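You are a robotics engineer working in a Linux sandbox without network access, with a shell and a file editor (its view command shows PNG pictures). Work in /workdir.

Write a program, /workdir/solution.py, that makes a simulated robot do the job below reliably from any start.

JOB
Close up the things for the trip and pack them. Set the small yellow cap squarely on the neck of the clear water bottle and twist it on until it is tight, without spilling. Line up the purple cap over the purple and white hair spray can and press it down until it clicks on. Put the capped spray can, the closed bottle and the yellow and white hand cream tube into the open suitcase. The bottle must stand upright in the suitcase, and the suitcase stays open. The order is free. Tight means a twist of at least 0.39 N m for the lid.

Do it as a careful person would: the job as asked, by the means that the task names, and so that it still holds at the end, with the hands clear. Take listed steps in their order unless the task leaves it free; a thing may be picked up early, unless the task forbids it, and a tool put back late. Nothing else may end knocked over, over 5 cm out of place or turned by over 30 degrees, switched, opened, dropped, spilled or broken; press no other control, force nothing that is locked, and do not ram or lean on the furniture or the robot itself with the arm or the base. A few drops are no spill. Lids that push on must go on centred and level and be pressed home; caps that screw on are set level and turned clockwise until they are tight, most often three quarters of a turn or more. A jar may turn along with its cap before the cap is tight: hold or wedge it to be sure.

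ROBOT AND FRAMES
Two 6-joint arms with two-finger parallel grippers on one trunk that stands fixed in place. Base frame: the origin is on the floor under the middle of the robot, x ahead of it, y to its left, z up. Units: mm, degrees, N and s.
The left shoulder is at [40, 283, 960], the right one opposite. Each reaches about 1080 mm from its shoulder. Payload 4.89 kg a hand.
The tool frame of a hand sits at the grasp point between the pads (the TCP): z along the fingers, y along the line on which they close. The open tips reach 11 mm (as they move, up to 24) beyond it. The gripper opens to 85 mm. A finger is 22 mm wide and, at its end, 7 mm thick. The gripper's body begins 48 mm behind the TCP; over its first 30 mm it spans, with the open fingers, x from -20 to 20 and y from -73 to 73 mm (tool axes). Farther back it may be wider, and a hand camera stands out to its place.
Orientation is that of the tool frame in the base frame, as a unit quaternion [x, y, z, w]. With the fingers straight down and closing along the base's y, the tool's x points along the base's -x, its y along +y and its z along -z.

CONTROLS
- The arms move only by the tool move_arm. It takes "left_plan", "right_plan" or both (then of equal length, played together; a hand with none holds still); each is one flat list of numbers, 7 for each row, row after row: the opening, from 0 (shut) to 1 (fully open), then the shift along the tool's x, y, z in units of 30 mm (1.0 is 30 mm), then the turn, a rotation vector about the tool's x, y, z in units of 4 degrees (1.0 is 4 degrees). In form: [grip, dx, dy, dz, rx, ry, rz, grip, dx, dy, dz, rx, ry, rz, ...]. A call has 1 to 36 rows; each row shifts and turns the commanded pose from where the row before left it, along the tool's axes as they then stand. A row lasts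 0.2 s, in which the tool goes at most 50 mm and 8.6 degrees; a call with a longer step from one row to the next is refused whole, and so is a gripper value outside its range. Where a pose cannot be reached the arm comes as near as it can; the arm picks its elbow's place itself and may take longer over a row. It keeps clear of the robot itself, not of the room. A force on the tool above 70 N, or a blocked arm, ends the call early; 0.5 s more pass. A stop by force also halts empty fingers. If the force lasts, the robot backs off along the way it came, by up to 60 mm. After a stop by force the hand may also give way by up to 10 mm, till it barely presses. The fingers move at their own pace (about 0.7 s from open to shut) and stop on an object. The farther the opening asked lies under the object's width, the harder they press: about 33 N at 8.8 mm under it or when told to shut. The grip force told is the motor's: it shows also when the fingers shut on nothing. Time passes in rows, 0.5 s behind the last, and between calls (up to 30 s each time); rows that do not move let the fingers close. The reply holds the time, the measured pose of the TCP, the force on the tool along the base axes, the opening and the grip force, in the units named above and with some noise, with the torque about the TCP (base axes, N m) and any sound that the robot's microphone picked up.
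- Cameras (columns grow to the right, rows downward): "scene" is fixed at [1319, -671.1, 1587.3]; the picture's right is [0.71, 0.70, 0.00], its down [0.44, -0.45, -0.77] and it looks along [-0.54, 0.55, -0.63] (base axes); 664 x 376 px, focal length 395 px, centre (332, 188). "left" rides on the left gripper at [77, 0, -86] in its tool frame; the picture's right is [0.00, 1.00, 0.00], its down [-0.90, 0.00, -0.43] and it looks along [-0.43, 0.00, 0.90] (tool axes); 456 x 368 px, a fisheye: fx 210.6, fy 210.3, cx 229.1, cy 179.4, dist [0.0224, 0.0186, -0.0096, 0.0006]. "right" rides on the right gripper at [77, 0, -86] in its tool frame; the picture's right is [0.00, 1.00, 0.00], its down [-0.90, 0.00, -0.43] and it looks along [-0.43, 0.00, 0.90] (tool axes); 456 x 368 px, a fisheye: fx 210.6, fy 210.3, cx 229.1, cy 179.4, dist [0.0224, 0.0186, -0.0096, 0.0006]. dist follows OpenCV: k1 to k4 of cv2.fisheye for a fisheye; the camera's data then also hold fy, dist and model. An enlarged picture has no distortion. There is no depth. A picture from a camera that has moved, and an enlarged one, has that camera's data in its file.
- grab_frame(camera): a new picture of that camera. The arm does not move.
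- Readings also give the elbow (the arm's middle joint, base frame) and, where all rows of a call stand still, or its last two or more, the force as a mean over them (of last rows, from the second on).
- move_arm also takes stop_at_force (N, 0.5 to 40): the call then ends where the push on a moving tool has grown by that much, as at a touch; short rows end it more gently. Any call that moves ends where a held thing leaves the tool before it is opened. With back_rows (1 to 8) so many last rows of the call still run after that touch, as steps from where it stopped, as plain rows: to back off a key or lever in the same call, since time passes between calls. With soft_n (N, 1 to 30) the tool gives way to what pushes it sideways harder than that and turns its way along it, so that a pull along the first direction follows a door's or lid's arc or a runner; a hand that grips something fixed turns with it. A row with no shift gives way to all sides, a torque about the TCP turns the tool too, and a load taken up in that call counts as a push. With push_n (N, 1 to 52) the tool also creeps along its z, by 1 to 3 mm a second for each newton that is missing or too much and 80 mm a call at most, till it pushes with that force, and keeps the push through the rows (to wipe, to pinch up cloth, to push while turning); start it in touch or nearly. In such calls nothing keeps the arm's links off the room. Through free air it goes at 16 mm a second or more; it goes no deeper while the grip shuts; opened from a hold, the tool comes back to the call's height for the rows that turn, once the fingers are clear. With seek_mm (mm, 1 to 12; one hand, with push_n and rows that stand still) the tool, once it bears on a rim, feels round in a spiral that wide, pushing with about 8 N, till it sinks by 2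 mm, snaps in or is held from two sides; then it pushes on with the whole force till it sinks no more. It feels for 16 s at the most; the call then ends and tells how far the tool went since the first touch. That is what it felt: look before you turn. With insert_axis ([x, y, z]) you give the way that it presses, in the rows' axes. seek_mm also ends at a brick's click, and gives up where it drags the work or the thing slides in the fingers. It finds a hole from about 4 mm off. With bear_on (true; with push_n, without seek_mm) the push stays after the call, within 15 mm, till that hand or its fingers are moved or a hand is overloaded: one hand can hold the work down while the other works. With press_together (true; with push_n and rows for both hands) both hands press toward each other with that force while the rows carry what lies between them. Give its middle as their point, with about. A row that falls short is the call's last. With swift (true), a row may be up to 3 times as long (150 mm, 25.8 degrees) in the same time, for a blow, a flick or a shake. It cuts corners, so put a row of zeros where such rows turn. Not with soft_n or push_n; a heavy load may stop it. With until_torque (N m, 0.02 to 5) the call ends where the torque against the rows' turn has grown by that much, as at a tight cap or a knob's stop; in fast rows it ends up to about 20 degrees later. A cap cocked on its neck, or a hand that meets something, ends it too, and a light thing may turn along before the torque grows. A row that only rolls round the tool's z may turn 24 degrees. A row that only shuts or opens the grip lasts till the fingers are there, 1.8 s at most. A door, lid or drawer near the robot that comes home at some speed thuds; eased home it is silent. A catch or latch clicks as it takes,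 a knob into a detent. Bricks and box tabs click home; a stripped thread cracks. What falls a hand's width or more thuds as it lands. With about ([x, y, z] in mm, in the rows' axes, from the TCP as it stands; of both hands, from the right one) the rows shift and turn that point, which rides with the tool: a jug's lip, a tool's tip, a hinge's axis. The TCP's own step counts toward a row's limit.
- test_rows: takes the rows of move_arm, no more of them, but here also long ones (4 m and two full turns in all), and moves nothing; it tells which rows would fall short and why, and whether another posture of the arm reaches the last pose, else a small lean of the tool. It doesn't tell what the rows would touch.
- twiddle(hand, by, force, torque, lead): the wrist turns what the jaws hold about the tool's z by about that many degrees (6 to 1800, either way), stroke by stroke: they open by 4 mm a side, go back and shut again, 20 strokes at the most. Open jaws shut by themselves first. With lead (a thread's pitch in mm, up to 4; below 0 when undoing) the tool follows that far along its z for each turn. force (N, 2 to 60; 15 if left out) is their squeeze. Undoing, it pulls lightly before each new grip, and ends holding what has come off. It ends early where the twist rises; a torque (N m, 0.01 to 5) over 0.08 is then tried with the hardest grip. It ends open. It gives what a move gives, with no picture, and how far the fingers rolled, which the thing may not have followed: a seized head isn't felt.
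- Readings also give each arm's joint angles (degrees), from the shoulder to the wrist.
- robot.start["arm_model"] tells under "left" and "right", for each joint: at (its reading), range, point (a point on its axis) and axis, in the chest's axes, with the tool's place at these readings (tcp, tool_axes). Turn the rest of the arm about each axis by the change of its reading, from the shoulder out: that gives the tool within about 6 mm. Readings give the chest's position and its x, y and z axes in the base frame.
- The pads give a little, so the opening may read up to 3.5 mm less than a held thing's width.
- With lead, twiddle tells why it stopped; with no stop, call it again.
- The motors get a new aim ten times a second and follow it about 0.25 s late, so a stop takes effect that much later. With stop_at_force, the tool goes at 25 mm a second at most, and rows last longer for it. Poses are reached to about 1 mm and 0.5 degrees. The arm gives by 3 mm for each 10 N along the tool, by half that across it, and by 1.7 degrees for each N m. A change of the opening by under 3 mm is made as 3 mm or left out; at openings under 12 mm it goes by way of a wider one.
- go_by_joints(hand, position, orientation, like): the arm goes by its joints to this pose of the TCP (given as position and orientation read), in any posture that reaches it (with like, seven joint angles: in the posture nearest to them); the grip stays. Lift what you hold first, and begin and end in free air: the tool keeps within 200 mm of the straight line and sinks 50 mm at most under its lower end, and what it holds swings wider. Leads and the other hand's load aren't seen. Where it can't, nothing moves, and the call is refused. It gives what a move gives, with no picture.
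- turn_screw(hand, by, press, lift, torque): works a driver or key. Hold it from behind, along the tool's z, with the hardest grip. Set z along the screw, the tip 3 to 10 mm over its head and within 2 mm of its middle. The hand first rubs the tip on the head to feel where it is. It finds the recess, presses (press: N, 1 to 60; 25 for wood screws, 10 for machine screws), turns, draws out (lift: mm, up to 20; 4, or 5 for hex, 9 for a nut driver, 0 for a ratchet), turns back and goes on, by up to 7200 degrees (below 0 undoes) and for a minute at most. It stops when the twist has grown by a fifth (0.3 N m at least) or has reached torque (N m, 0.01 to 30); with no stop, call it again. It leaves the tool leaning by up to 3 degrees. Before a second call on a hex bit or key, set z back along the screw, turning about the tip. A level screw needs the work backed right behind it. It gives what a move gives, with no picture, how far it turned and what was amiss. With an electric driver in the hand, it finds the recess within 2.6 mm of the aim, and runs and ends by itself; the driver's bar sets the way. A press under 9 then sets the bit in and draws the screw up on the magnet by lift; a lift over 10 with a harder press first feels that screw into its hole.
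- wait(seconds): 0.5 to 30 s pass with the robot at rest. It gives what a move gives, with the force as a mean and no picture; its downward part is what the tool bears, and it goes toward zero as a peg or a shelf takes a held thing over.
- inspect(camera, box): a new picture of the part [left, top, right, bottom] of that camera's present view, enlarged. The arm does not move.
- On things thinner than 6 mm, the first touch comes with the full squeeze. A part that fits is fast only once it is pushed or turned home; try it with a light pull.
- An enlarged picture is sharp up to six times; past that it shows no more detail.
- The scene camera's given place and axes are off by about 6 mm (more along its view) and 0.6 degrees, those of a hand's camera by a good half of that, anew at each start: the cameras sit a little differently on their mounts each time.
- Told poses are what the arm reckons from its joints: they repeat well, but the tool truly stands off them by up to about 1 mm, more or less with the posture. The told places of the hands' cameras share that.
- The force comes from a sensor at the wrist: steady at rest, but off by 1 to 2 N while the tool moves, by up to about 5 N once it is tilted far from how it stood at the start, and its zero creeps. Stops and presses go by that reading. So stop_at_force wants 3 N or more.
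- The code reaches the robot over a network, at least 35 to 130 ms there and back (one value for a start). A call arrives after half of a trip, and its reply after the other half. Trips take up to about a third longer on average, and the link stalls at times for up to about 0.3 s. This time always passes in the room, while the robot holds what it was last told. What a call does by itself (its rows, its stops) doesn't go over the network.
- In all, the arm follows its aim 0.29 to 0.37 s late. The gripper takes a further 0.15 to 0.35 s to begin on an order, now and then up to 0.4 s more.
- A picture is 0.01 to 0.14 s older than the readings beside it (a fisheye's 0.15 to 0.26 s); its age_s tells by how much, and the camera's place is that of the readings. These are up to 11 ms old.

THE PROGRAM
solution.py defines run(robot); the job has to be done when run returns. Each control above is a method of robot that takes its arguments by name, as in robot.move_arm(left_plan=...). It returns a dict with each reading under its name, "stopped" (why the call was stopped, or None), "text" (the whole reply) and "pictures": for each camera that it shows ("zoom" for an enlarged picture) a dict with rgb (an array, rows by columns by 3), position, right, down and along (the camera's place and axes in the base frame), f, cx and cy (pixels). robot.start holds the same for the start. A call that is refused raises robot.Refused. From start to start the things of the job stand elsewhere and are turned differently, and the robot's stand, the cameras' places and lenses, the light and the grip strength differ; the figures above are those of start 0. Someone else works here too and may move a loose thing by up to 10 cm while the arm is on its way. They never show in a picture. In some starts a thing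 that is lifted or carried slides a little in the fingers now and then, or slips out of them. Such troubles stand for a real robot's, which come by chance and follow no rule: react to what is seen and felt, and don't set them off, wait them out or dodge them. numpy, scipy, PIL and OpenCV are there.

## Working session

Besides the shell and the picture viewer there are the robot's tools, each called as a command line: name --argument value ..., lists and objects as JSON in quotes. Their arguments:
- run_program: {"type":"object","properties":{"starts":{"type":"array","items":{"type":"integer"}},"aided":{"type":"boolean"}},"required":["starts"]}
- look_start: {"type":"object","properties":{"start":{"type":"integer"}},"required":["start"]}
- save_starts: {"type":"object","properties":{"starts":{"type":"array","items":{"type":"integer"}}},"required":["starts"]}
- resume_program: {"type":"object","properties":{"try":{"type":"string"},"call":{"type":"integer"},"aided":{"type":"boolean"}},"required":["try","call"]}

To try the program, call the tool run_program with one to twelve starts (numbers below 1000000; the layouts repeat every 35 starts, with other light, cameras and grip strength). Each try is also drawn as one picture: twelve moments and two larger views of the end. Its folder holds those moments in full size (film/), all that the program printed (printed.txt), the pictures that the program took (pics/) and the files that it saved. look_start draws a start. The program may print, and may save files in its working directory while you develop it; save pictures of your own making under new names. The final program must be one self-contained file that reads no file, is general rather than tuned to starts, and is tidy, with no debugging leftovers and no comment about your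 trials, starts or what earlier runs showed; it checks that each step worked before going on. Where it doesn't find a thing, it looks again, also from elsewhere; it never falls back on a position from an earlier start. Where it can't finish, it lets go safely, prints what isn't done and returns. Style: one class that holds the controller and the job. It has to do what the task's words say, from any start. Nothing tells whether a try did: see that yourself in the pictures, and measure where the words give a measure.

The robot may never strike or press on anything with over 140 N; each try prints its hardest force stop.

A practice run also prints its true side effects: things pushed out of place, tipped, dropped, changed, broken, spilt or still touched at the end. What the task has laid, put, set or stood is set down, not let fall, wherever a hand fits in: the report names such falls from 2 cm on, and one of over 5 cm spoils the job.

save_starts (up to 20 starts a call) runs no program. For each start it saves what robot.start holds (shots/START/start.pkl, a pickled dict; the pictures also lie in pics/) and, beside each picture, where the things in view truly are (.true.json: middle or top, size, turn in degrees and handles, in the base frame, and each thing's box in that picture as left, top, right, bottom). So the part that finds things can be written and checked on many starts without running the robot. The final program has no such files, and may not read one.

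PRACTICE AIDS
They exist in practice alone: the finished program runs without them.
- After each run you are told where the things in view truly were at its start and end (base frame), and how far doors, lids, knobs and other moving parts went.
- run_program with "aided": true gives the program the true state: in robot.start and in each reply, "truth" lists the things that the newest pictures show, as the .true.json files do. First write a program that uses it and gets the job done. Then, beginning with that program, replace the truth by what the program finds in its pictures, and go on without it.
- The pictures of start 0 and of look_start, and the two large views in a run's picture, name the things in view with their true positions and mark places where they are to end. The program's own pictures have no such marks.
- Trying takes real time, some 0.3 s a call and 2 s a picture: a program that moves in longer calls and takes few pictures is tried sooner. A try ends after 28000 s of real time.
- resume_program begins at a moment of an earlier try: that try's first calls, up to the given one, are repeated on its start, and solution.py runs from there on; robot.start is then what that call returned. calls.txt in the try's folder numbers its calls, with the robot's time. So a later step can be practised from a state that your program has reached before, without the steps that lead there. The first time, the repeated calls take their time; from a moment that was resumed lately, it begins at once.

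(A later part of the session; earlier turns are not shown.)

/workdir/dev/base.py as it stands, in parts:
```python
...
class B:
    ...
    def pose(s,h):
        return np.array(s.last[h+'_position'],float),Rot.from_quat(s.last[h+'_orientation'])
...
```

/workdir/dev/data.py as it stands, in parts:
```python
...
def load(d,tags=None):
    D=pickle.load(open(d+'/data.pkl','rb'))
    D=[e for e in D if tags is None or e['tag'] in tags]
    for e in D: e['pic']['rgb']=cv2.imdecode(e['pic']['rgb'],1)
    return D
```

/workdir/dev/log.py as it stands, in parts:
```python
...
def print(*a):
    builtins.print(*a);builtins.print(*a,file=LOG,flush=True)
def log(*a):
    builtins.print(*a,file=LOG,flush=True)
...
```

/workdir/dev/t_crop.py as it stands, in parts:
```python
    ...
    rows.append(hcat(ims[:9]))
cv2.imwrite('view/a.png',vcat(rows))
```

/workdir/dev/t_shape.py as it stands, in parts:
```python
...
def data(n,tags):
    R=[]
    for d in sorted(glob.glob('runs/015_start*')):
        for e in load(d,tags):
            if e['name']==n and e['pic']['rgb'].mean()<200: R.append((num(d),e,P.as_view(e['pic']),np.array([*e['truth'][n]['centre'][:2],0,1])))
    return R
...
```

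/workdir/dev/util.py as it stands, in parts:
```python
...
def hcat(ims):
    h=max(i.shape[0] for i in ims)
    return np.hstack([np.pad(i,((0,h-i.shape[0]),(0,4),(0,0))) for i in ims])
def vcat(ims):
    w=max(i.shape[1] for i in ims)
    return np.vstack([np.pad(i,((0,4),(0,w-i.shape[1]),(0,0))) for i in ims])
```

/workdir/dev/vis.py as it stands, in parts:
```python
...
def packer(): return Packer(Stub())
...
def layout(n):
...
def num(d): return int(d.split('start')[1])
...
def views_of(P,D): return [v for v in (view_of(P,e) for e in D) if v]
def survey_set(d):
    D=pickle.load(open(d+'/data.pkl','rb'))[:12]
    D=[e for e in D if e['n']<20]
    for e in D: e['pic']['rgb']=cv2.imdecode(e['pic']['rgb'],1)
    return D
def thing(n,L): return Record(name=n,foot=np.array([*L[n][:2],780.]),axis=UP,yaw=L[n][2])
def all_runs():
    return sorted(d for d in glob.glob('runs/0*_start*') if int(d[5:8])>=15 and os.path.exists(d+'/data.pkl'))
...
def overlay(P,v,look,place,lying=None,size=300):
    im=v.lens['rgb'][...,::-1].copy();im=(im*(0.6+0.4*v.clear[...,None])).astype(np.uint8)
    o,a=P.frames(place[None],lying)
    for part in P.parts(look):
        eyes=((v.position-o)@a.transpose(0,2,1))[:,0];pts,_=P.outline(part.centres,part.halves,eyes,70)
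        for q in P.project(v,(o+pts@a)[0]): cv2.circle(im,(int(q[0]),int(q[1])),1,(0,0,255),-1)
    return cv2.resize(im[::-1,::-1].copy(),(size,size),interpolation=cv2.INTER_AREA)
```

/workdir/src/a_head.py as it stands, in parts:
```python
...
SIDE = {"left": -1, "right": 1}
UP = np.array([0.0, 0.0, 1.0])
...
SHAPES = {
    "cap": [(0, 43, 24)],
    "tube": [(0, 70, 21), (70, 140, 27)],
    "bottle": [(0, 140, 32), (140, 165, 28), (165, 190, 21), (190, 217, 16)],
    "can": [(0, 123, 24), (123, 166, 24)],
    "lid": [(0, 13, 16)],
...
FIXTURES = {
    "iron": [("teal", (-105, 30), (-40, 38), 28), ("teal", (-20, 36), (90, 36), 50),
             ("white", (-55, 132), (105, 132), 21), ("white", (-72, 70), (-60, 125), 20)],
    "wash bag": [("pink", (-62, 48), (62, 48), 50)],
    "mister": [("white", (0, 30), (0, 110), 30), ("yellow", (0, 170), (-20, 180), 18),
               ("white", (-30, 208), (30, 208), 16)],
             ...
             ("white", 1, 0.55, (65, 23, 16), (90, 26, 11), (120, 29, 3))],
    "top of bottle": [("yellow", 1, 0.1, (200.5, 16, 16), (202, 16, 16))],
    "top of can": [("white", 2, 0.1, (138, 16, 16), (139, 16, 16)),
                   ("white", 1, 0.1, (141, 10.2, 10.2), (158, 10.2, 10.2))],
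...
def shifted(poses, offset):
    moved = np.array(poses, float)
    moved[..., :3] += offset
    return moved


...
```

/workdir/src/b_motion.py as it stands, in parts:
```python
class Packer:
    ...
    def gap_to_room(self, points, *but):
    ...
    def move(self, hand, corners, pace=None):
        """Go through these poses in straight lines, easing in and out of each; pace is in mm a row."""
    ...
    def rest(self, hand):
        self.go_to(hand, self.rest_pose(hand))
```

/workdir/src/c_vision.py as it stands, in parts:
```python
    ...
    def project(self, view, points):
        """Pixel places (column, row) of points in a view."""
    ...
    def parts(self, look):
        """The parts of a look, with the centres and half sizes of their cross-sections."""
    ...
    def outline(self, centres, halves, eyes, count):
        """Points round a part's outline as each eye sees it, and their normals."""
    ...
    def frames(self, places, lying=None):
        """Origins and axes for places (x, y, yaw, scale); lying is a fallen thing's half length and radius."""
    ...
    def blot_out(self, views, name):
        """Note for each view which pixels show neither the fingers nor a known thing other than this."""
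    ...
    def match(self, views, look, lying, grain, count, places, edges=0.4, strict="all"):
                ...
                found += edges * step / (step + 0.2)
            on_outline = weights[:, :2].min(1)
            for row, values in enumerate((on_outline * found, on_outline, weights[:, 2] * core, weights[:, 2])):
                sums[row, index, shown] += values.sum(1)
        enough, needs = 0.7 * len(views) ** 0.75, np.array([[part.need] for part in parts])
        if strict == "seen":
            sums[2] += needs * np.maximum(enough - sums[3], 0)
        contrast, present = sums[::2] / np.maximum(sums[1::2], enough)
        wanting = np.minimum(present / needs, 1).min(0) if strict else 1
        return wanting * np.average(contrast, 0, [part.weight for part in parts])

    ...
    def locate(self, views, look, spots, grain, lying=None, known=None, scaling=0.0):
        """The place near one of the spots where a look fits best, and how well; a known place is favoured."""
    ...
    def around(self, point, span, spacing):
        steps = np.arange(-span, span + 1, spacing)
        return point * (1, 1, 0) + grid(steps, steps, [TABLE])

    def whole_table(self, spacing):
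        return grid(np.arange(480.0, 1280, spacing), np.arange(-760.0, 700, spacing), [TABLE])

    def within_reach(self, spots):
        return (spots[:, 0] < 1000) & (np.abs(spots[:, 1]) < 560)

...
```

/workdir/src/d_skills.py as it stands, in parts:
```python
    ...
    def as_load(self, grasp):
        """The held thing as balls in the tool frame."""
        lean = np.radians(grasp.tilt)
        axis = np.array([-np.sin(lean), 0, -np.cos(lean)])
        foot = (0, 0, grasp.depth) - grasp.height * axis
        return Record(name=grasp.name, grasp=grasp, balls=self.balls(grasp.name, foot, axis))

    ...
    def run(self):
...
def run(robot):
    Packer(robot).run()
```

```bash
cd /workdir && cat > dev/fake.py <<'E'
# offline planner test with a kinematic fake robot: fake.py N..
from vis import *
import builtins
class Fake:
    class Refused(Exception):pass
    def __init__(s,n):
        s.start=pickle.load(open(f'shots/{n}/start.pkl','rb'));s.r={k:v for k,v in s.start.items() if k!='pictures'};s.t=0
    def move_arm(s,**k):
        h='left' if 'left_plan' in k else 'right';rows=np.reshape(k[h+'_plan'],(-1,7))
        p=np.array(s.r[h+'_position']);R=Rotation.from_quat(s.r[h+'_orientation'])
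        for r in rows:
            assert np.linalg.norm(r[1:4])*30<=50 and (np.linalg.norm(r[4:])*4<=8.6 or (np.linalg.norm(r[4:6])<1e-9 and abs(r[6])*4<=24)),r
            p=p+R.apply(r[1:4]*30);R=R*Rotation.from_rotvec(r[4:]*4,degrees=True)
        s.t+=len(rows)*.2+.5
        s.r=dict(s.r);s.r[h+'_position']=p;s.r[h+'_orientation']=R.as_quat();s.r['stopped']=None;s.r['text']=''
        return s.r
def world(s,n):
    L=layout(n);s.things={k:thing(k,L) for k in SHAPES};s.case=Record(centre=np.array([*L['case'][:2],780.]),yaw=L['case'][2]);s.rods=[]
    for name,rods in FIXTURES.items():
        o,a=s.frames(np.array([[*L[name],1.]]));s.rods+=[(*(o[0]+np.insert(e,1,0,1)@a[0]),r) for _,*e,r in rods]
    o=L['lid'][:2]+(360,30);g=s.whole_table(28);g=g[s.within_reach(g)&(g[:,0]>o[0]-400)&((g[:,0]<o[0]-270)|(g[:,1]<o[1]+400)&(g[:,0]<o[0]-200))]
    s.bare_table=g[s.gap_to_room(g+20*UP,*SHAPES)>50]
class Off(Packer):
    def survey(s):
        world(s,s.n);s.tweak(s)
        for h in SIDE:s.rest(h)
    def snap(s,h,p=None):return []
    def clasp(s,h,g):s.opening[h]=0;s.load[h]=s.as_load(g);s.load[h].origin=s.pose[h]
    def holds(s,h):return True
    def lower(s,h,d,force=4,pace=2):
        s.move(h,shifted(s.pose[h],-UP*(12.5 if d==20 else d-15 if d in(45,19) else 40 if d>40 else 0)));return Record(stopped='x',text='snap')
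    def screw_down(s,w):s.log.append(f'SCREW{w}');return 0
    def cap_can(s,a,f):s.log.append('CAP'+f.hand[0]);super().cap_can(a,f)
    def look_down_on(s,p):
        t=s.robot.t;super().look_down_on(p)
        if s.robot.t-t<1:s.log.append('NOLOOK')
        return []
    def carry_out(s,p):
        s.log.append(f"{p.grasp.name}:{p.hand[0]}{p.grasp.height:.0f}/{p.grasp.tilt} h{p.pick[3]:.0f}>{p.place[3]:.0f}@{p.place[0]:.0f},{p.place[1]:.0f}");super().carry_out(p)
def trial(n,tweak=lambda s:0):
    import vis
    r=Fake(n);p=Off(r);p.n=n;p.log=[];p.tweak=tweak;t=time.time()
    def pr(*a):
        if a[0].startswith(('could','not done','trouble')):p.log.append('!!'+' '.join(map(str,a)))
    vis.print=pr;p.run();builtins.print(n,f'cpu{time.time()-t:.0f} sim{r.t:.0f}',' | '.join(p.log),flush=True)
if __name__=='__main__':
    for n in map(int,sys.argv[1:]): trial(n)
E
cat dev/fakeall.sh; (OMP_NUM_THREADS=1 timeout 550 python3 dev/fake.py $(seq 0 2 34 | grep -vx 4) > /tmp/a.txt 2>&1 & OMP_NUM_THREADS=1 timeout 550 python3 dev/fake.py $(seq 1 2 34) > /tmp/b.txt 2>&1; wait); cat /tmp/a.txt /tmp/b.txt | sort -n | cut -c1-260
```

```text
cd /workdir; export OMP_NUM_THREADS=1 OPENBLAS_NUM_THREADS=1
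(timeout 570 python3 dev/fake.py 0 1 2 3 5 6 7 8 9 10 11 12 13 14 15 16 17 > /tmp/f1.txt 2>&1 &
timeout 570 python3 dev/fake.py 18 19 20 21 22 23 24 25 26 27 28 29 30 31 32 33 34 > /tmp/f2.txt 2>&1; wait); cat /tmp/f1.txt /tmp/f2.txt | sed 's/ h-\?[0-9]*>-\?[0-9]*//g' | cut -c1-260
0 cpu10 sim202 CAPl | can:r143/50 h24>0@1011,-250 | SCREW320 | bottle:r208/50 h12>-0@1043,-399 | tube:l116/50 h-97>24@725,413 | tube:r116/60 h38>24@1013,-101
1 cpu3 sim205 tube:l116/50 h-126>-24@964,-94 | CAPl | can:r108/55 h36>72@993,-258 | lid:r12/25 h72>60@672,-290 | SCREW320 | bottle:r208/50 h12>-0@1043,-399
2 cpu3 sim201 tube:r116/50 h97>24@1070,-241 | CAPl | can:r143/50 h24>12@961,-279 | lid:l12/25 h-12>-36@670,-224 | SCREW320 | bottle:r208/50 h0>0@1043,-349
3 cpu11 sim218 SCREW320 | bottle:r208/50 h12>-0@1043,-399 | tube:l116/50 h15>24@697,441 | tube:r116/60 h38>24@1013,-101 | can:l98/55 h-12>-12@836,110 | CAPl | can:r143/50 h24>-0@1011,-250
5 cpu5 sim199 tube:r116/50 h24>0@1013,-124 | bottle:l92/62 h-24>-36@700,-141 | CAPl | can:r143/50 h36>-0@1011,-239 | SCREW320 | bottle:r208/50 h12>0@1043,-349
6 cpu3 sim201 tube:r116/50 h24>24@1070,-215 | CAPl | can:r108/55 h36>72@993,-258 | bottle:l92/62 h-36>-36@756,-197 | SCREW320 | bottle:r208/50 h12>-0@1043,-399
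7 cpu4 sim184 tube:r116/50 h7>60@1002,-121 | CAPl | can:r143/50 h24>12@949,-196 | SCREW320 | bottle:r208/50 h12>0@1016,-339
8 cpu15 sim229 CAPl | can:r143/50 h12>24@1011,-292 | tube:l116/50 h-98>36@726,411 | tube:r116/50 h50>0@986,-365 | lid:l12/25 h-24>-36@698,-280 | SCREW320 | bottle:r208/50 h0>0@1068,-399
9 cpu5 sim221 tube:r116/50 h21>-0@1013,-326 | can:l98/55 h-12>-12@836,138 | CAPl | can:r143/40 h24>36@1013,-215 | lid:r12/25 h60>24@725,-315 | SCREW320 | bottle:r208/50 h12>-0@1068,-399
10 cpu3 sim179 tube:r116/40 h79>12@964,-213 | CAPl | can:r143/50 h36>12@1070,-290 | SCREW320 | bottle:r208/50 h12>-0@1043,-399
11 cpu4 sim183 tube:r116/50 h-1>72@971,-143 | CAPl | can:r108/55 h24>72@970,-258 | SCREW320 | bottle:r208/50 h-12>-0@1044,-399
12 cpu3 sim198 tube:r116/50 h-4>60@996,-168 | CAPl | can:r143/50 h36>72@943,-246 | lid:l12/25 h-36>-36@614,-224 | SCREW320 | bottle:r208/50 h-0>0@1044,-349
13 cpu2 sim196 tube:r116/50 h-15>24@1070,-215 | CAPl | can:r108/55 h24>72@993,-258 | lid:r12/25 h84>72@702,-291 | SCREW320 | bottle:r208/50 h12>-0@1043,-399
14 cpu4 sim198 tube:l116/40 h-37>-12@938,-46 | CAPl | can:r108/55 h12>72@993,-208 | bottle:l92/62 h-24>-24@756,-142 | SCREW320 | bottle:r208/50 h12>0@1043,-349
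15 cpu3 sim179 tube:r116/50 h44>36@1020,-102 | CAPl | can:r108/55 h0>60@996,-257 | SCREW320 | bottle:r208/50 h12>0@1044,-399
16 cpu2 sim178 tube:r116/50 h-16>36@1020,-102 | CAPl | can:r108/55 h36>60@996,-257 | SCREW320 | bottle:r208/50 h12>0@1044,-399
17 cpu4 sim202 tube:r116/50 h-5>48@1033,-229 | cap:l30/30 h-144>-120@735,-27 | CAPl | can:r143/50 h36>-0@946,-255 | SCREW320 | bottle:r208/50 h24>-0@1043,-411
18 cpu4 sim180 tube:r116/50 h29>72@966,-111 | CAPl | can:r108/55 h36>72@994,-187 | SCREW320 | bottle:r208/50 h0>-0@997,-328
19 cpu3 sim201 tube:r116/50 h78>24@1070,-227 | SCREW320 | bottle:r208/50 h-0>-12@968,-447 | can:l98/55 h-12>-12@836,82 | CAPl | can:r143/50 h24>0@961,-300
20 cpu4 sim201 tube:r116/50 h47>72@971,-154 | CAPl | can:r108/55 h24>72@970,-308 | bottle:l92/62 h-36>-48@701,-393 | SCREW320 | bottle:r208/50 h-12>-12@918,-447
21 cpu5 sim202 tube:r116/50 h56>24@1046,-139 | CAPl | can:r108/55 h36>60@996,-257 | lid:r12/25 h72>24@641,-315 | SCREW320 | bottle:r208/50 h12>-0@1044,-399
22 cpu3 sim178 tube:r116/50 h43>36@1020,-102 | CAPl | can:r108/55 h-12>60@996,-257 | SCREW320 | bottle:r208/50 h12>-0@1044,-399
23 cpu3 sim175 CAPl | can:r108/55 h24>60@996,-207 | tube:r116/50 h-12>72@945,-54 | SCREW320 | bottle:r208/50 h12>0@1044,-349
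24 cpu3 sim196 tube:l116/50 h-30>-24@964,-94 | SCREW320 | bottle:r208/50 h12>-0@1043,-399 | can:l98/55 h-12>-12@836,82 | CAPl | can:r108/55 h24>72@993,-219
25 cpu4 sim206 tube:r116/50 h32>12@1013,-278 | CAPl | can:r143/-50 h-84>-132@1013,-361 | lid:l12/25 h-24>-36@698,-224 | SCREW320 | bottle:r208/50 h-0>12@1018,-164
26 cpu4 sim178 tube:l116/40 h-54>-36@939,-93 | CAPl | can:r108/55 h24>72@993,-258 | SCREW320 | bottle:r208/50 h-12>0@1043,-399
27 cpu4 sim203 CAPl | can:r143/50 h36>12@1011,-329 | tube:r116/40 h-16>12@988,-404 | lid:l12/25 h-24>-36@698,-280 | SCREW320 | bottle:r208/50 h-0>12@1018,-214
28 cpu3 sim181 tube:r116/50 h39>0@963,-212 | SCREW320 | bottle:r208/50 h12>-0@1043,-399 | CAPl | can:r143/50 h36>0@961,-328
29 cpu4 sim198 tube:r116/40 h49>24@1044,-253 | CAPl | can:r143/50 h24>0@961,-289 | bottle:l92/62 h-36>-36@756,-197 | SCREW320 | bottle:r208/50 h12>0@1043,-399
30 cpu4 sim206 tube:r116/50 h-3>24@1070,-241 | CAPl | can:r143/50 h24>12@961,-279 | lid:l12/25 h-0>-24@669,-225 | SCREW320 | bottle:r208/50 h-0>0@1043,-349
31 cpu4 sim216 tube:l116/40 h-64>-12@938,-46 | can:l98/55 h-60>-12@836,110 | CAPl | can:r108/55 h-12>72@993,-208 | lid:r12/25 h72>72@702,-235 | SCREW320 | bottle:r208/50 h12>-0@1043,-349
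32 cpu2 sim192 tube:r116/50 h87>48@995,-53 | CAPl | can:r108/55 h12>60@996,-207 | bottle:l92/62 h-12>-24@700,-58 | SCREW320 | bottle:r208/50 h24>-0@1044,-349
33 cpu5 sim215 tube:l116/40 h-27>-36@939,-93 | cap:l30/30 h24>12@699,-33 | CAPl | can:r108/55 h24>72@993,-258 | bottle:l92/62 h0>-24@756,-58 | SCREW320 | bottle:r208/50 h12>0@1043,-399
34 cpu4 sim222 tube:r116/50 h24>-0@1013,-124 | can:l98/55 h-12>-12@864,166 | CAPl | can:r143/50 h24>-0@1011,-239 | bottle:l92/62 h0>-24@784,-30 | SCREW320 | bottle:r208/50 h24>0@1043,-349
```

run_program --starts '[0,1,2,3,5,6]' --aided true

```text
start 0: the program ran to its end; ended at 748 s after 376 calls; force stops 0; side effects: none; picture: runs/021_start0/film.png
truly, at the start (base frame, mm): water bottle middle [717.0, -141.0, 886.0], turned 151.0 degrees; hair spray can middle [696.0, 76.0, 857.0], turned -143.0 degrees; weekend case top [1100.0, -250.0, 786.0], turned 0.0 degrees; hand cream tube middle [755.0, 448.0, 850.0], turned -97.0 degrees; hair spray button middle [696.0, 76.0, 931.0], slid to -0.0 (shut 0.0, open 3.0); lid middle [740.0, -280.0, 786.0], turned 0.0 degrees
truly, at the end (base frame, mm): water bottle middle [717.0, -142.0, 886.0], turned 152.0 degrees; hair spray can middle [1017.0, -249.0, 863.0], turned -166.0 degrees; weekend case top [1100.0, -250.0, 786.0], turned 0.0 degrees; hand cream tube middle [1022.0, -133.0, 856.0], turned 16.0 degrees
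truly, parts that move: hair spray button slides from 0 (shut) to 3 (open) mm: -0 at the start, -0 to -0 on the way, -0 at the end; left hasp turns from 0 (shut) to 100 (open) degrees: 100 at the start, 100 to 100 on the way, 100 at the end; right hasp turns from 0 (shut) to 100 (open) degrees: 100 at the start, 100 to 100 on the way, 100 at the end; right table drawer slides from 0 (shut) to 340 (open) mm: -0 at the start, -0 to -0 on the way, -0 at the end; case lid turns from 0 (shut) to 102 (open) degrees: 102 at the start, 102 to 102 on the way, 102 at the end; iron heat dial turns from 0 (shut) to 270 (open) degrees: 0 at the start, 0 to 0 on the way, 0 at the end; water mister trigger turns from 0 (shut) to 20 (open) degrees: -0 at the start, -0 to -0 on the way, -0 at the end; middle table drawer slides from 0 (shut) to 340 (open) mm: 0 at the start, 0 to 0 on the way, 0 at the end
next: put the cap on the can
next: pack the can
next: screw the lid on the bottle
could not screw the lid on the bottle: the top of the bottle is not where it was
next: screw the lid on the bottle
could not screw the lid on the bottle: the top of the bottle is not where it was
next: screw the lid on the bottle
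could not screw the lid on the bottle: the top of the bottle is not where it was
next: screw the lid on the bottle
could not screw the lid on the bottle: the top of the bottle is not where it was
next: screw the lid on the bottle
could not screw the lid on the bottle: the top of the bottle is not where it was
next: move the tube to a better place
next: pack the tube
not done: close the bottle, pack the bottle

start 1: the program ran to its end; ended at 691 s after 353 calls; force stops 0; side effects: water bottle/cap on the floor; picture: runs/021_start1/film.png
truly, at the start (base frame, mm): water bottle middle [671.0, -195.0, 886.0], turned 88.0 degrees; hair spray can middle [692.0, 244.0, 857.0], turned 71.0 degrees; weekend case top [1050.0, -250.0, 786.0], turned 0.0 degrees; hand cream tube middle [757.0, 340.0, 850.0], turned -140.0 degrees; hair spray button middle [692.0, 244.0, 931.0], slid to -0.0 (shut 0.0, open 3.0); lid middle [690.0, -280.0, 786.0], turned 0.0 degrees; lid middle [710.0, -20.0, 801.0], turned 0.0 degrees
truly, at the end (base frame, mm): water bottle middle [672.0, -196.0, 886.0], turned 88.0 degrees; hair spray can middle [987.0, -252.0, 863.0], turned 107.0 degrees; hand cream tube middle [939.0, -100.0, 856.0], turned -30.0 degrees
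truly, parts that move: hair spray button slides from 0 (shut) to 3 (open) mm: -0 at the start, -0 to -0 on the way, -0 at the end; left hasp turns from 0 (shut) to 100 (open) degrees: 100 at the start, 100 to 100 on the way, 100 at the end; right hasp turns from 0 (shut) to 100 (open) degrees: 100 at the start, 100 to 100 on the way, 100 at the end; middle table drawer slides from 0 (shut) to 340 (open) mm: 0 at the start, 0 to 0 on the way, 0 at the end; iron heat dial turns from 0 (shut) to 270 (open) degrees: 0 at the start, 0 to 0 on the way, 0 at the end; case lid turns from 0 (shut) to 102 (open) degrees: 102 at the start, 102 to 102 on the way, 102 at the end; right table drawer slides from 0 (shut) to 340 (open) mm: -0 at the start, -0 to -0 on the way, -0 at the end; water mister trigger turns from 0 (shut) to 20 (open) degrees: -0 at the start, -0 to -0 on the way, -0 at the end
next: pack the tube
next: put the cap on the can
next: pack the can
next: screw the lid on the bottle
could not screw the lid on the bottle: the top of the bottle is not where it was
next: screw the lid on the bottle
could not screw the lid on the bottle: the top of the bottle is not where it was
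next: screw the lid on the bottle
could not screw the lid on the bottle: the top of the bottle is not where it was
trouble in clearing the right hand: no free way for the right arm
could not plan the next step: found no way to go on
could not plan the next step: found no way to go on
could not plan the next step: found no way to go on
could not plan the next step: found no way to go on
not done: close the bottle, pack the bottle

start 2: the program ran to its end; ended at 544 s after 318 calls; force stops 0; side effects: water bottle/cap on the floor; picture: runs/021_start2/film.png
truly, at the start (base frame, mm): water bottle middle [772.0, -223.0, 886.0], turned -51.0 degrees; hair spray can middle [637.0, -26.0, 857.0], turned -60.0 degrees; weekend case top [1050.0, -200.0, 786.0], turned 0.0 degrees; hand cream tube middle [665.0, 378.0, 850.0], turned -69.0 degrees; hair spray button middle [637.0, -26.0, 931.0], slid to -0.0 (shut 0.0, open 3.0)
truly, at the end (base frame, mm): water bottle middle [773.0, -223.0, 886.0], turned -50.0 degrees; hair spray can middle [962.0, -279.0, 863.0], turned -71.0 degrees; weekend case top [1050.0, -200.0, 786.0], turned 0.0 degrees; hand cream tube middle [1019.0, -201.0, 856.0], turned -113.0 degrees
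truly, parts that move: hair spray button slides from 0 (shut) to 3 (open) mm: -0 at the start, -0 to -0 on the way, -0 at the end; left hasp turns from 0 (shut) to 100 (open) degrees: 100 at the start, 100 to 100 on the way, 100 at the end; right hasp turns from 0 (shut) to 100 (open) degrees: 100 at the start, 100 to 100 on the way, 100 at the end; case lid turns from 0 (shut) to 102 (open) degrees: 102 at the start, 102 to 102 on the way, 102 at the end; iron heat dial turns from 0 (shut) to 270 (open) degrees: 0 at the start, 0 to 0 on the way, 0 at the end; water mister trigger turns from 0 (shut) to 20 (open) degrees: -0 at the start, -0 to -0 on the way, -0 at the end; right table drawer slides from 0 (shut) to 340 (open) mm: -0 at the start, -0 to -0 on the way, -0 at the end
next: pack the tube
next: put the cap on the can
next: pack the can
next: move the lid to a better place
next: screw the lid on the bottle
could not screw the lid on the bottle: the top of the bottle is not where it was
trouble in clearing the right hand: no free way for the right arm
could not plan the next step: found no way to go on
could not plan the next step: found no way to go on
could not plan the next step: found no way to go on
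could not plan the next step: found no way to go on
not done: close the bottle, pack the bottle

start 3: the program ran to its end; ended at 718 s after 365 calls; force stops 0; side effects: none; picture: runs/021_start3/film.png
truly, at the start (base frame, mm): water bottle middle [701.0, -104.0, 886.0], turned -124.0 degrees; hair spray can middle [908.0, 111.0, 857.0], turned 51.0 degrees; weekend case top [1100.0, -250.0, 786.0], turned 0.0 degrees; hand cream tube middle [744.0, 479.0, 850.0], turned -165.0 degrees
truly, at the end (base frame, mm): water bottle middle [706.0, -105.0, 886.0], turned -123.0 degrees; hair spray can middle [1009.0, -254.0, 863.0], turned 87.0 degrees; weekend case top [1100.0, -250.0, 786.0], turned 0.0 degrees; hand cream tube middle [1014.0, -139.0, 856.0], turned -166.0 degrees
truly, parts that move: right hasp turns from 0 (shut) to 100 (open) degrees: 100 at the start, 100 to 100 on the way, 100 at the end; right table drawer slides from 0 (shut) to 340 (open) mm: -0 at the start, -0 to -0 on the way, -0 at the end; left hasp turns from 0 (shut) to 100 (open) degrees: 100 at the start, 100 to 100 on the way, 100 at the end; water mister trigger turns from 0 (shut) to 20 (open) degrees: -0 at the start, -0 to -0 on the way, -0 at the end; hair spray button slides from 0 (shut) to 3 (open) mm: -0 at the start, -0 to -0 on the way, -0 at the end; iron heat dial turns from 0 (shut) to 270 (open) degrees: 0 at the start, 0 to 0 on the way, 0 at the end; case lid turns from 0 (shut) to 102 (open) degrees: 102 at the start, 102 to 102 on the way, 102 at the end; lint roller drum turns from 0 (shut) to 360 (open) degrees: 0 at the start, 0 to 0 on the way, 0 at the end
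next: screw the lid on the bottle
could not screw the lid on the bottle: the top of the bottle is not where it was
next: screw the lid on the bottle
could not screw the lid on the bottle: the top of the bottle is not where it was
next: screw the lid on the bottle
could not screw the lid on the bottle: the top of the bottle is not where it was
next: screw the lid on the bottle
could not screw the lid on the bottle: the top of the bottle is not where it was
next: screw the lid on the bottle
could not screw the lid on the bottle: the top of the bottle is not where it was
next: move the tube to a better place
next: pack the tube
next: move the can to a better place
next: put the cap on the can
next: pack the can
not done: close the bottle, pack the bottle

start 5: the program ran to its end; ended at 662 s after 340 calls; force stops 0; side effects: none; picture: runs/021_start5/film.png
truly, at the start (base frame, mm): water bottle middle [732.0, -49.0, 886.0], turned 107.0 degrees; hair spray can middle [712.0, 114.0, 857.0], turned -82.0 degrees; weekend case top [1100.0, -200.0, 786.0], turned 0.0 degrees; hand cream tube middle [681.0, 323.0, 850.0], turned -156.0 degrees; hair spray button middle [712.0, 114.0, 931.0], slid to -0.0 (shut 0.0, open 3.0); lid middle [740.0, -230.0, 786.0], turned 0.0 degrees
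truly, at the end (base frame, mm): water bottle middle [674.0, -116.0, 886.0], turned 82.0 degrees; hair spray can middle [1009.0, -235.0, 863.0], turned -129.0 degrees; weekend case top [1100.0, -200.0, 786.0], turned 0.0 degrees; hand cream tube middle [1014.0, -121.0, 856.0], turned -172.0 degrees
truly, parts that move: hair spray button slides from 0 (shut) to 3 (open) mm: -0 at the start, -0 to -0 on the way, -0 at the end; left hasp turns from 0 (shut) to 100 (open) degrees: 100 at the start, 100 to 100 on the way, 100 at the end; right hasp turns from 0 (shut) to 100 (open) degrees: 100 at the start, 100 to 100 on the way, 100 at the end; right table drawer slides from 0 (shut) to 340 (open) mm: -0 at the start, -0 to -0 on the way, -0 at the end; middle table drawer slides from 0 (shut) to 340 (open) mm: 0 at the start, 0 to 0 on the way, 0 at the end; iron heat dial turns from 0 (shut) to 270 (open) degrees: 0 at the start, 0 to 0 on the way, 0 at the end; case lid turns from 0 (shut) to 102 (open) degrees: 102 at the start, 102 to 102 on the way, 102 at the end; water mister trigger turns from 0 (shut) to 20 (open) degrees: -0 at the start, -0 to -0 on the way, -0 at the end
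next: pack the tube
next: move the bottle to a better place
next: put the cap on the can
could not put the cap on the can: the cap does not go over the can
next: screw the lid on the bottle
could not screw the lid on the bottle: the top of the bottle is not where it was
next: put the cap on the can
could not put the cap on the can: the cap does not go over the can
next: screw the lid on the bottle
could not screw the lid on the bottle: the top of the bottle is not where it was
next: put the cap on the can
next: pack the can
next: screw the lid on the bottle
could not screw the lid on the bottle: the top of the bottle is not where it was
next: screw the lid on the bottle
could not screw the lid on the bottle: the bottle is not where it was
next: screw the lid on the bottle
could not screw the lid on the bottle: the top of the bottle is not where it was
not done: close the bottle, pack the bottle

start 6: the program ran to its end; ended at 557 s after 295 calls; force stops 0; side effects: none; picture: runs/021_start6/film.png
truly, at the start (base frame, mm): water bottle middle [777.0, -208.0, 886.0], turned -79.0 degrees; hair spray can middle [686.0, 102.0, 857.0], turned -114.0 degrees; weekend case top [1050.0, -250.0, 786.0], turned 0.0 degrees; hand cream tube middle [630.0, 421.0, 850.0], turned -170.0 degrees; hair spray button middle [686.0, 102.0, 931.0], slid to -0.0 (shut 0.0, open 3.0); lid middle [690.0, -280.0, 786.0], turned 0.0 degrees
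truly, at the end (base frame, mm): water bottle middle [731.0, -145.0, 886.0], turned -92.0 degrees; hair spray can middle [993.0, -247.0, 863.0], turned -79.0 degrees; hand cream tube middle [991.0, -93.0, 856.0], turned -103.0 degrees
truly, parts that move: hair spray button slides from 0 (shut) to 3 (open) mm: -0 at the start, -0 to -0 on the way, -0 at the end; left hasp turns from 0 (shut) to 100 (open) degrees: 100 at the start, 100 to 100 on the way, 100 at the end; right hasp turns from 0 (shut) to 100 (open) degrees: 100 at the start, 100 to 100 on the way, 100 at the end; right table drawer slides from 0 (shut) to 340 (open) mm: -0 at the start, -0 to -0 on the way, -0 at the end; middle table drawer slides from 0 (shut) to 340 (open) mm: 0 at the start, 0 to 0 on the way, 0 at the end; iron heat dial turns from 0 (shut) to 270 (open) degrees: 0 at the start, 0 to 0 on the way, 0 at the end; case lid turns from 0 (shut) to 102 (open) degrees: 102 at the start, 102 to 102 on the way, 102 at the end; water mister trigger turns from 0 (shut) to 20 (open) degrees: -0 at the start, -0 to -0 on the way, -0 at the end
next: pack the tube
next: put the cap on the can
next: pack the can
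next: move the bottle to a better place
next: screw the lid on the bottle
could not screw the lid on the bottle: the top of the bottle is not where it was
next: screw the lid on the bottle
could not screw the lid on the bottle: the top of the bottle is not where it was
next: screw the lid on the bottle
could not screw the lid on the bottle: the top of the bottle is not where it was
next: screw the lid on the bottle
could not screw the lid on the bottle: the top of the bottle is not where it was
next: screw the lid on the bottle
could not screw the lid on the bottle: the top of the bottle is not where it was
not done: close the bottle, pack the bottle
```

```bash
cd /workdir; awk '/could not screw/{f=1} f{print; n++} n>16{exit}' runs/021_start2/log.txt | cut -c1-170; grep -v "^    #" runs/021_start5/log.txt | grep -n -B12 "does not go over" | cut -c1-140 | grep -v "cap \[.*10[0-9][0-9].0\]"; grep -h "find tube v[2-4] \|find can v[2-4] " runs/021*/log.txt | cut -c1-110 | awk '$6>900' | head -20
```

```text
could not screw the lid on the bottle: the top of the bottle is not where it was
    #150 278.1 r n=7  p=[745.7, -212.9, 1087.2] F=[0.5, 0.4, -0.4] Tz=-0.01 w=31.3 g=33.6 q7=-159.1 
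      TRUTH lid [746.0, -213.0, 1069.0] yaw 93.0 tilt 0
    #151 286.0 r n=36 {'stop_at_force': 4.0} p=[745.9, -212.9, 1015.2] F=[-0.1, 0.2, 0.6] Tz=0.01 w=31.3 g=33.4 q7=-159.1 
      TRUTH lid [746.0, -213.0, 997.0] yaw 93.0 tilt 0
    #152 290.5 r n=36 {'stop_at_force': 4.0} p=[744.9, -212.7, 981.6] F=[-0.3, 1.3, -0.2] Tz=0.0 w=31.3 g=33.7 q7=-159.1 ['touch']
      TRUTH lid [745.0, -213.0, 963.0] yaw 93.0 tilt 0
trouble in clearing the right hand: no free way for the right arm
    #153 291.8 r n=1  p=[746.2, -212.6, 981.9] F=[0.3, 0.7, -0.1] Tz=-0.01 w=62.3 g=0.1 q7=-159.1 ['heard: thud']
      TRUTH lid [629.0, -475.0, 796.0] yaw -122.0 tilt 91
    #154 293.6 r n=6  p=[744.3, -212.6, 1061.7] F=[0.5, 0.2, -0.8] Tz=-0.01 w=62.3 g=0.1 q7=-159.1 ['heard: thud']
    #155 298.7 r n=22  p=[490.4, -399.8, 1200.3] F=[0.9, 0.6, -0.2] Tz=0.0 w=62.3 g=0.0 q7=-46.4 
    #156 300.1 l n=1  p=[772.6, -219.3, 873.9] F=[-0.1, -0.8, -1.3] Tz=0.05 w=85.1 g=0.0 q7=-19.5 
    #157 302.0 l n=6  p=[749.1, -147.1, 899.7] F=[-0.1, -1.1, -2.0] Tz=0.05 w=85.1 g=0.2 q7=-22.7 
    #158 306.9 l n=21  p=[488.7, 398.7, 1199.5] F=[0.1, -1.8, -1.3] Tz=0.11 w=85.1 g=0.0 q7=-46.8 
    #159 inspect {'camera': 'left', 'box': [31, 112, 192, 229]}
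    #160 inspect {'camera': 'left', 'box': [94, 45, 324, 217]}
45-  find lid v6 s=0.30 at [ 740. -229.  786.] yaw 0 moved 2.8 err=[-0.   0.8] tilt=0
46-  planned in 0.0s
47-next: put the cap on the can
48-  find cap v1 s=0.58 at [761.  30. 802.] yaw 0 moved 2.1 err=[ 1.3 -0.3] tilt=0
49-  find cap v1 s=0.54 at [761.  30. 802.] yaw 0 moved 0.4 err=[1.1 0.1] tilt=0
50-  find cap v2 s=0.56 at [761.  30. 802.] yaw 0 moved 0.2 err=[ 1.  -0.1] tilt=0
51-      TRUTH cap [760.0, 31.0, 846.0] yaw 0.0 tilt 0
53-  locate top of can s=0.48 [708.52 114.59   0.     1.  ] err=[-3.5  0.6] tilt=0
54-      TRUTH cap [708.0, 115.0, 979.0] yaw -2.0 tilt 1
55-      TRUTH cap [708.0, 115.0, 964.0] yaw -2.0 tilt 0
56-      TRUTH cap [708.0, 115.0, 940.0] yaw -2.0 tilt 0
57:could not put the cap on the can: the cap does not go over the can
--
84-  find lid v6 s=0.32 at [ 741. -229.  786.] yaw 0 moved 1.0 err=[0.4 0.2] tilt=0
85-  planned in 0.0s
86-next: put the cap on the can
87-  find cap v1 s=0.59 at [762.  30. 802.] yaw 0 moved 2.9 err=[ 0.5 -0.1] tilt=0
88-  find cap v1 s=0.55 at [762.  30. 802.] yaw 0 moved 0.5 err=[0.8 0.3] tilt=0
89-  find cap v2 s=0.57 at [762.  30. 802.] yaw 0 moved 0.3 err=[0.5 0.1] tilt=0
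90-      TRUTH cap [761.0, 30.0, 846.0] yaw 1.0 tilt 1
92-  locate top of can s=0.49 [708.64 114.51   0.     1.  ] err=[-3.4  0.5] tilt=0
93-      TRUTH cap [708.0, 115.0, 980.0] yaw -2.0 tilt 0
94-      TRUTH cap [708.0, 115.0, 964.0] yaw -2.0 tilt 0
95-      TRUTH cap [708.0, 115.0, 941.0] yaw -2.0 tilt 0
96:could not put the cap on the can: the cap does not go over the can
  find can v2 s=0.42 at [696.  76. 863.] yaw 0 moved 0.4 err=[-0.2 -0. ] tilt=0
  find can v4 s=0.41 at [1017. -250.  869.] yaw 0 moved 0.1 err=[ 0.1 -0.7] tilt=0
  find tube v2 s=0.50 at [754. 449. 850.] yaw 84 moved 0.4 err=[-1.1  1.3] tilt=0 yaw=-97.0
  find tube v4 s=0.12 at [1019. -133.  856.] yaw 19 moved 2.7 err=[-2.7  0.4] tilt=0 yaw=16.0
  find tube v4 s=0.12 at [1019. -133.  856.] yaw 20 moved 2.8 err=[-2.5  0.4] tilt=0 yaw=16.0
  find tube v4 LYING s=0.09 at [ 981. -152.  807.] yaw 5 moved 111.9 err=[-41.5 -19.3] tilt=0 yaw=16.0
  find tube v4 s=0.16 at [1008. -124.  856.] yaw 2 moved 15.1 err=[-13.7   9.2] tilt=0 yaw=16.0
  find tube v4 LYING s=0.08 at [1054. -172.  807.] yaw 313 moved 28.3 err=[ 31.8 -38.8] tilt=0 yaw=16.0
  find tube v4 s=0.05 at [1034. -139.  856.] yaw 22 moved 16.3 err=[12.  -6.4] tilt=0 yaw=16.0
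  find tube v4 LYING s=0.11 at [ 977. -128.  807.] yaw -22 moved 113.0 err=[-44.8   4.9] tilt=0 yaw=16.0
  find tube v4 s=0.37 at [1023. -135.  856.] yaw 22 moved 4.7 err=[ 0.9 -2.1] tilt=0 yaw=16.0
  find tube v4 LYING s=0.19 at [1054. -176.  807.] yaw 305 moved 27.1 err=[ 31.6 -42.8] tilt=0 yaw=16.0
  find tube v4 s=0.13 at [1020. -134.  856.] yaw 20 moved 2.5 err=[-1.7 -0.7] tilt=0 yaw=16.0
  find tube v4 LYING s=0.09 at [ 979. -152.  807.] yaw 4 moved 112.8 err=[-42.6 -18.6] tilt=0 yaw=16.0
  find tube v4 s=0.17 at [1020. -133.  856.] yaw 21 moved 2.9 err=[-1.6 -0.1] tilt=0 yaw=16.0
  find tube v4 LYING s=0.03 at [ 679. -289.  801.] yaw 191 moved 305.3 err=[-343.1 -155.7] tilt=0 yaw=16.0
  find tube v4 s=0.12 at [1019. -132.  856.] yaw 18 moved 3.1 err=[-3.2  1. ] tilt=0 yaw=16.0
  find tube v4 LYING s=0.09 at [ 979. -153.  807.] yaw 5 moved 113.1 err=[-42.6 -19.8] tilt=0 yaw=16.0
  find tube v4 s=0.17 at [1030. -139.  856.] yaw 32 moved 12.0 err=[ 7.8 -5.7] tilt=0 yaw=16.0
  find tube v4 LYING s=0.03 at [1062. -188.  807.] yaw 303 moved 22.8 err=[ 40.3 -54.5] tilt=0 yaw=16.0
```

```bash
cd /workdir && cat > dev/t_top.py <<'E'
# 'top of' looks in log-build runs; overlay of the worst
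from vis import *
from collections import defaultdict
R=defaultdict(list);ims=[]
for d in all_runs():
    if int(d[5:8])<19 or d[5:8]=='020':continue
    D=pickle.load(open(d+'/data.pkl','rb'));done=set()
    for e in D:
        T=e['truth'];p,q=e['tool']
        for body,cover,top in(('bottle','lid',993),('can','cap',938)):
            if cover in T and body in T and cover in e['things'] and T[cover]['centre'][2]>top+20 and np.linalg.norm(np.subtract(T[cover]['centre'],p))<40 and np.linalg.norm(np.subtract(T[body]['centre'],p)[:2])<45 and e['hand']==('right' if body=='bottle' else e['hand']) and p[2]>top+30 and (body not in done or len(sys.argv)>1):
                done.add(body);e['pic']['rgb']=cv2.imdecode(e['pic']['rgb'],1);e['width']=32 if cover=='lid' else 48
                P=packer();P.case=e['case'];P.things={k:v for k,v in e['things'].items() if k!=cover};V=views_of(P,[e]);b=P.things[body]
                tr=np.array(T['hair spray button']['centre'][:2] if body=='can' and 'hair spray button' in T else T[body]['centre'][:2])
                pl,s=P.locate(V,'top of '+body,P.around(b.foot,12,3),2.5);R[body].append((num(d),s,*(pl[:2]-tr)))
                if np.linalg.norm(pl[:2]-tr)>1.8 or s<.3:
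                    im=overlay(P,V[0],'top of '+body,pl);cv2.putText(im,f"{num(d)} {s:.2f} {np.round(pl[:2]-tr,1)}",(2,12),0,0.45,(0,255,0));ims.append(im)
for k,r in R.items():print(k,*[f'{a}:{s:.2f}({x:.1f},{y:.1f})' for a,s,x,y in r])
if ims:cv2.imwrite('view/a.png',vcat([hcat(ims[i:i+4]) for i in range(0,min(len(ims),12),4)]))
E
python3 - <<'E'
p='/workdir/src/a_head.py';s=open(p).read()
s=s.replace('''("yellow", 1, 0.1, (200.5''','''("yellow", 1, 0, (200.5''').replace('''[("white", 2, 0.1, (138''','''[("white", 2, 0, (138''')
open(p,'w').write(s)
p='/workdir/src/c_vision.py';s=open(p).read()
s=s.replace("np.minimum(present / needs, 1).min(0)","np.minimum((present + 1e-6) / (needs + 1e-6), 1).min(0)")
open(p,'w').write(s)
E
python3 dev/t_top.py; grep -h "shift" runs/021_start5/log.txt; grep -h "locate cap\|locate lid" runs/021_start5/log.txt
```

```text
can 0:0.41(-0.1,0.9) 2:0.45(-0.6,-0.2) 3:0.36(-0.5,0.6) 0:0.42(-0.0,0.6) 1:0.49(0.9,0.9) 2:0.46(-0.3,0.9) 3:0.36(-0.6,-0.5) 5:0.48(-3.5,0.6) 6:0.42(0.4,0.3)
bottle 0:0.53(-1.6,-0.7) 1:0.52(-1.9,-0.5) 2:0.52(1.3,-0.5) 3:0.50(-0.2,0.1) 0:0.53(-1.7,-0.5) 1:0.50(-1.9,-0.4) 2:0.53(1.2,0.1) 3:0.51(1.1,0.7) 5:0.53(0.7,0.5) 6:0.51(-1.4,-0.8)
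  case [1102.9 -196.1  780. ] 0.6 bare 0 shift [array([0., 0., 0.]), array([0., 0., 0.])]
  case [1093.  -197.1  780. ] 0.3 bare 222 shift [array([ 0.4, -6.7,  9.9]), array([0.5, 1.4, 2. ])]
  locate cap s=0.52 [755.4   38.45   0.     1.07] err=[-4.6  8.5] tilt=0
  locate cap s=0.59 [766.84  28.8    0.     0.99] err=[ 6.8 -1.2] tilt=0
  locate lid s=0.67 [ 741.51 -227.81    0.      1.01] err=[1.5 2.2] tilt=0
  locate lid s=0.72 [ 738.85 -230.73    0.      1.01] err=[-1.2 -0.7] tilt=0
```

View /workdir/view/a.png

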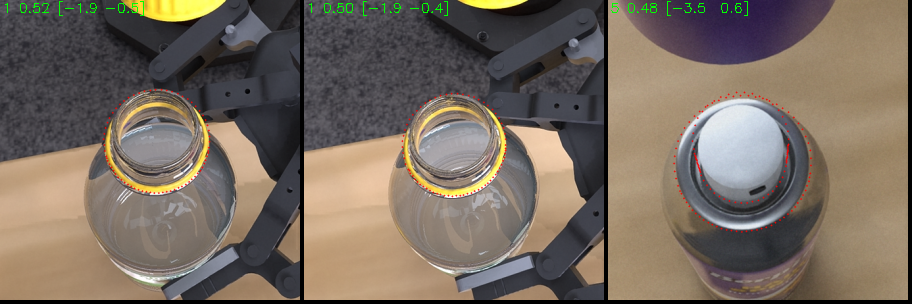

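```bash
cd /workdir && cat > dev/t_cal.py <<'E'
from vis import *
ims=[]
for d in all_runs():
    if int(d[5:8])<int(sys.argv[1]) or d[5:8]=='020':continue
    D=pickle.load(open(d+'/data.pkl','rb'));D=[e for e in D[12:24] if 'model' not in e['pic'] and e['tool'][0][2]<1000][:4];L=layout(num(d));out=[]
    for e in D:
        e['pic']['rgb']=cv2.imdecode(e['pic']['rgb'],1);P=packer();P.case=e['case'];P.things=e['things'];V=views_of(P,[e])
        n=min(('cap','lid'),key=lambda n:np.linalg.norm(L[n][:2]-e['tool'][0][:2]))
        if not V or n not in P.things:continue
        pl,s=P.locate(V,n,P.around(P.things[n].foot,28,4),3,scaling=0.04);out.append(f"{n[0]}{e['hand'][0]} {s:.2f} x{pl[3]:.3f} {np.round(pl[:2]-L[n][:2],1)}")
        if num(d) in map(int,sys.argv[2:]) and n=='cap':
            o,a=P.frames(pl[None]);im=V[0].lens['rgb'][...,::-1].copy();part=P.parts(n)[0];pts,_=P.outline(part.centres,part.halves,((V[0].position-o)@a.transpose(0,2,1))[:,0],70);m=part.centres.mean(0)
            for q in P.project(V[0],(o+(m+(pts-m)*pl[3])@a)[0]): cv2.circle(im,(int(q[0]),int(q[1])),1,(0,0,255),-1)
            ims.append(im[::-1,::-1])
    print(d[5:],*out,sep=' | ')
if ims:cv2.imwrite('view/a.png',vcat([hcat(ims[i:i+2]) for i in range(0,len(ims),2)]))
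E
python3 dev/t_cal.py 21 5 6
```

```text
021_start0 | cl 0.46 x1.008 [1.1 3.3] | cl 0.63 x1.008 [-0.5 -2. ] | lr 0.68 x1.040 [-0.9  1.2] | lr 0.72 x1.043 [-1.5 -1.8]
021_start1 | cl 0.48 x1.002 [-0.6  1. ] | cl 0.62 x1.003 [ 3.  -0.3] | lr 0.66 x0.986 [0.6 0.7] | lr 0.73 x0.987 [-2.8 -0.2]
021_start2 | cr 0.00 x0.872 [-36.6 -35.6]
021_start3 | ll 0.00 x0.872 [-38.7 -40.7] | lr 0.00 x0.872 [-38.7 -40.7]
021_start5 | lr 0.67 x1.011 [1.5 2.2] | lr 0.72 x1.011 [-1.2 -0.7] | cr 0.00 x0.872 [-33.6 -35.6]
021_start6 | cl 0.48 x1.011 [1.9 0.6] | cl 0.60 x1.009 [-1.  0.] | lr 0.68 x1.011 [-4.6 -3.3] | lr 0.71 x1.012 [3.  0.1]
```

View /workdir/view/a.png

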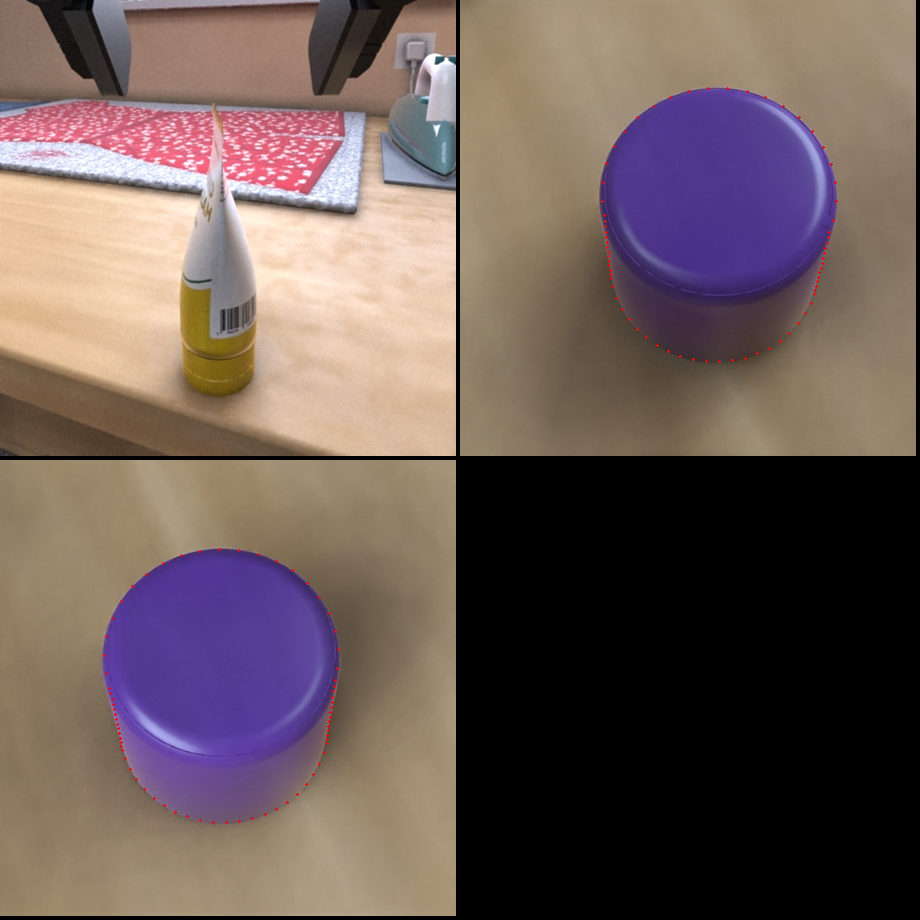

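```bash
cd /workdir && cat > /tmp/t.py <<'E'
import sys;sys.path.insert(0,'dev')
from vis import *
D=pickle.load(open('runs/021_start5/data.pkl','rb'));ims=[]
for e in D[12:14]:
    e['pic']['rgb']=cv2.imdecode(e['pic']['rgb'],1);P=packer();P.case=e['case'];P.things=e['things'];V=views_of(P,[e]);print(e['tool'],e['pic']['f'])
    pl,s=P.locate(V,'cap',P.around(P.things['cap'].foot,28,4),3,scaling=0.04);print(pl,s)
    o,a=P.frames(pl[None]);im=(V[0].lens['rgb'][...,::-1]*(.6+.4*V[0].clear[...,None])).astype(np.uint8);part=P.parts('cap')[0];pts,_=P.outline(part.centres,part.halves,((V[0].position-o)@a.transpose(0,2,1))[:,0],70);m=part.centres.mean(0)
    for q in P.project(V[0],(o+(m+(pts-m)*pl[3])@a)[0]): cv2.circle(im,(int(q[0]),int(q[1])),1,(0,0,255),-1)
    ims.append(im[::-1,::-1])
D=pickle.load(open('runs/021_start0/data.pkl','rb'))
I=[i for i,e in enumerate(D) if 'tube' in e['things'] and e['things']['tube'].foot[0]>1000][:10];print(I)
for i in I[6:10:2]:
    e=D[i];e['pic']['rgb']=cv2.imdecode(e['pic']['rgb'],1);P=packer();P.case=e['case'];P.things=e['things'];V=views_of(P,[e]);P.blot_out(V,'tube');t=P.things['tube'];print(e['tool'])
    ims.append(overlay(P,V[0],'tube',np.r_[t.foot[:2],t.yaw,1],size=456))
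cv2.imwrite('view/a.png',vcat([hcat(ims[:2]),hcat(ims[2:])]))
E
python3 /tmp/t.py
```

```text
([763.1, 32.4, 1062.3], [-0.579, 0.816, 0.0, -0.002]) 1639.2
[755.39611025  38.4547875    0.           1.06862356] 0.5239571332931519
([764.1, 32.4, 1062.9], [0.815, 0.58, 0.001, -0.001]) 1608.2
[766.83699004  28.80366119   0.           0.99280587] 0.5907576084136963
[101, 102, 103, 104, 105, 106, 107, 108, 109, 110]
([861.5, 38.4, 1089.0], [0.378, 0.845, -0.156, 0.346])
([861.3, -91.0, 1140.9], [0.138, 0.956, -0.039, 0.256])
```

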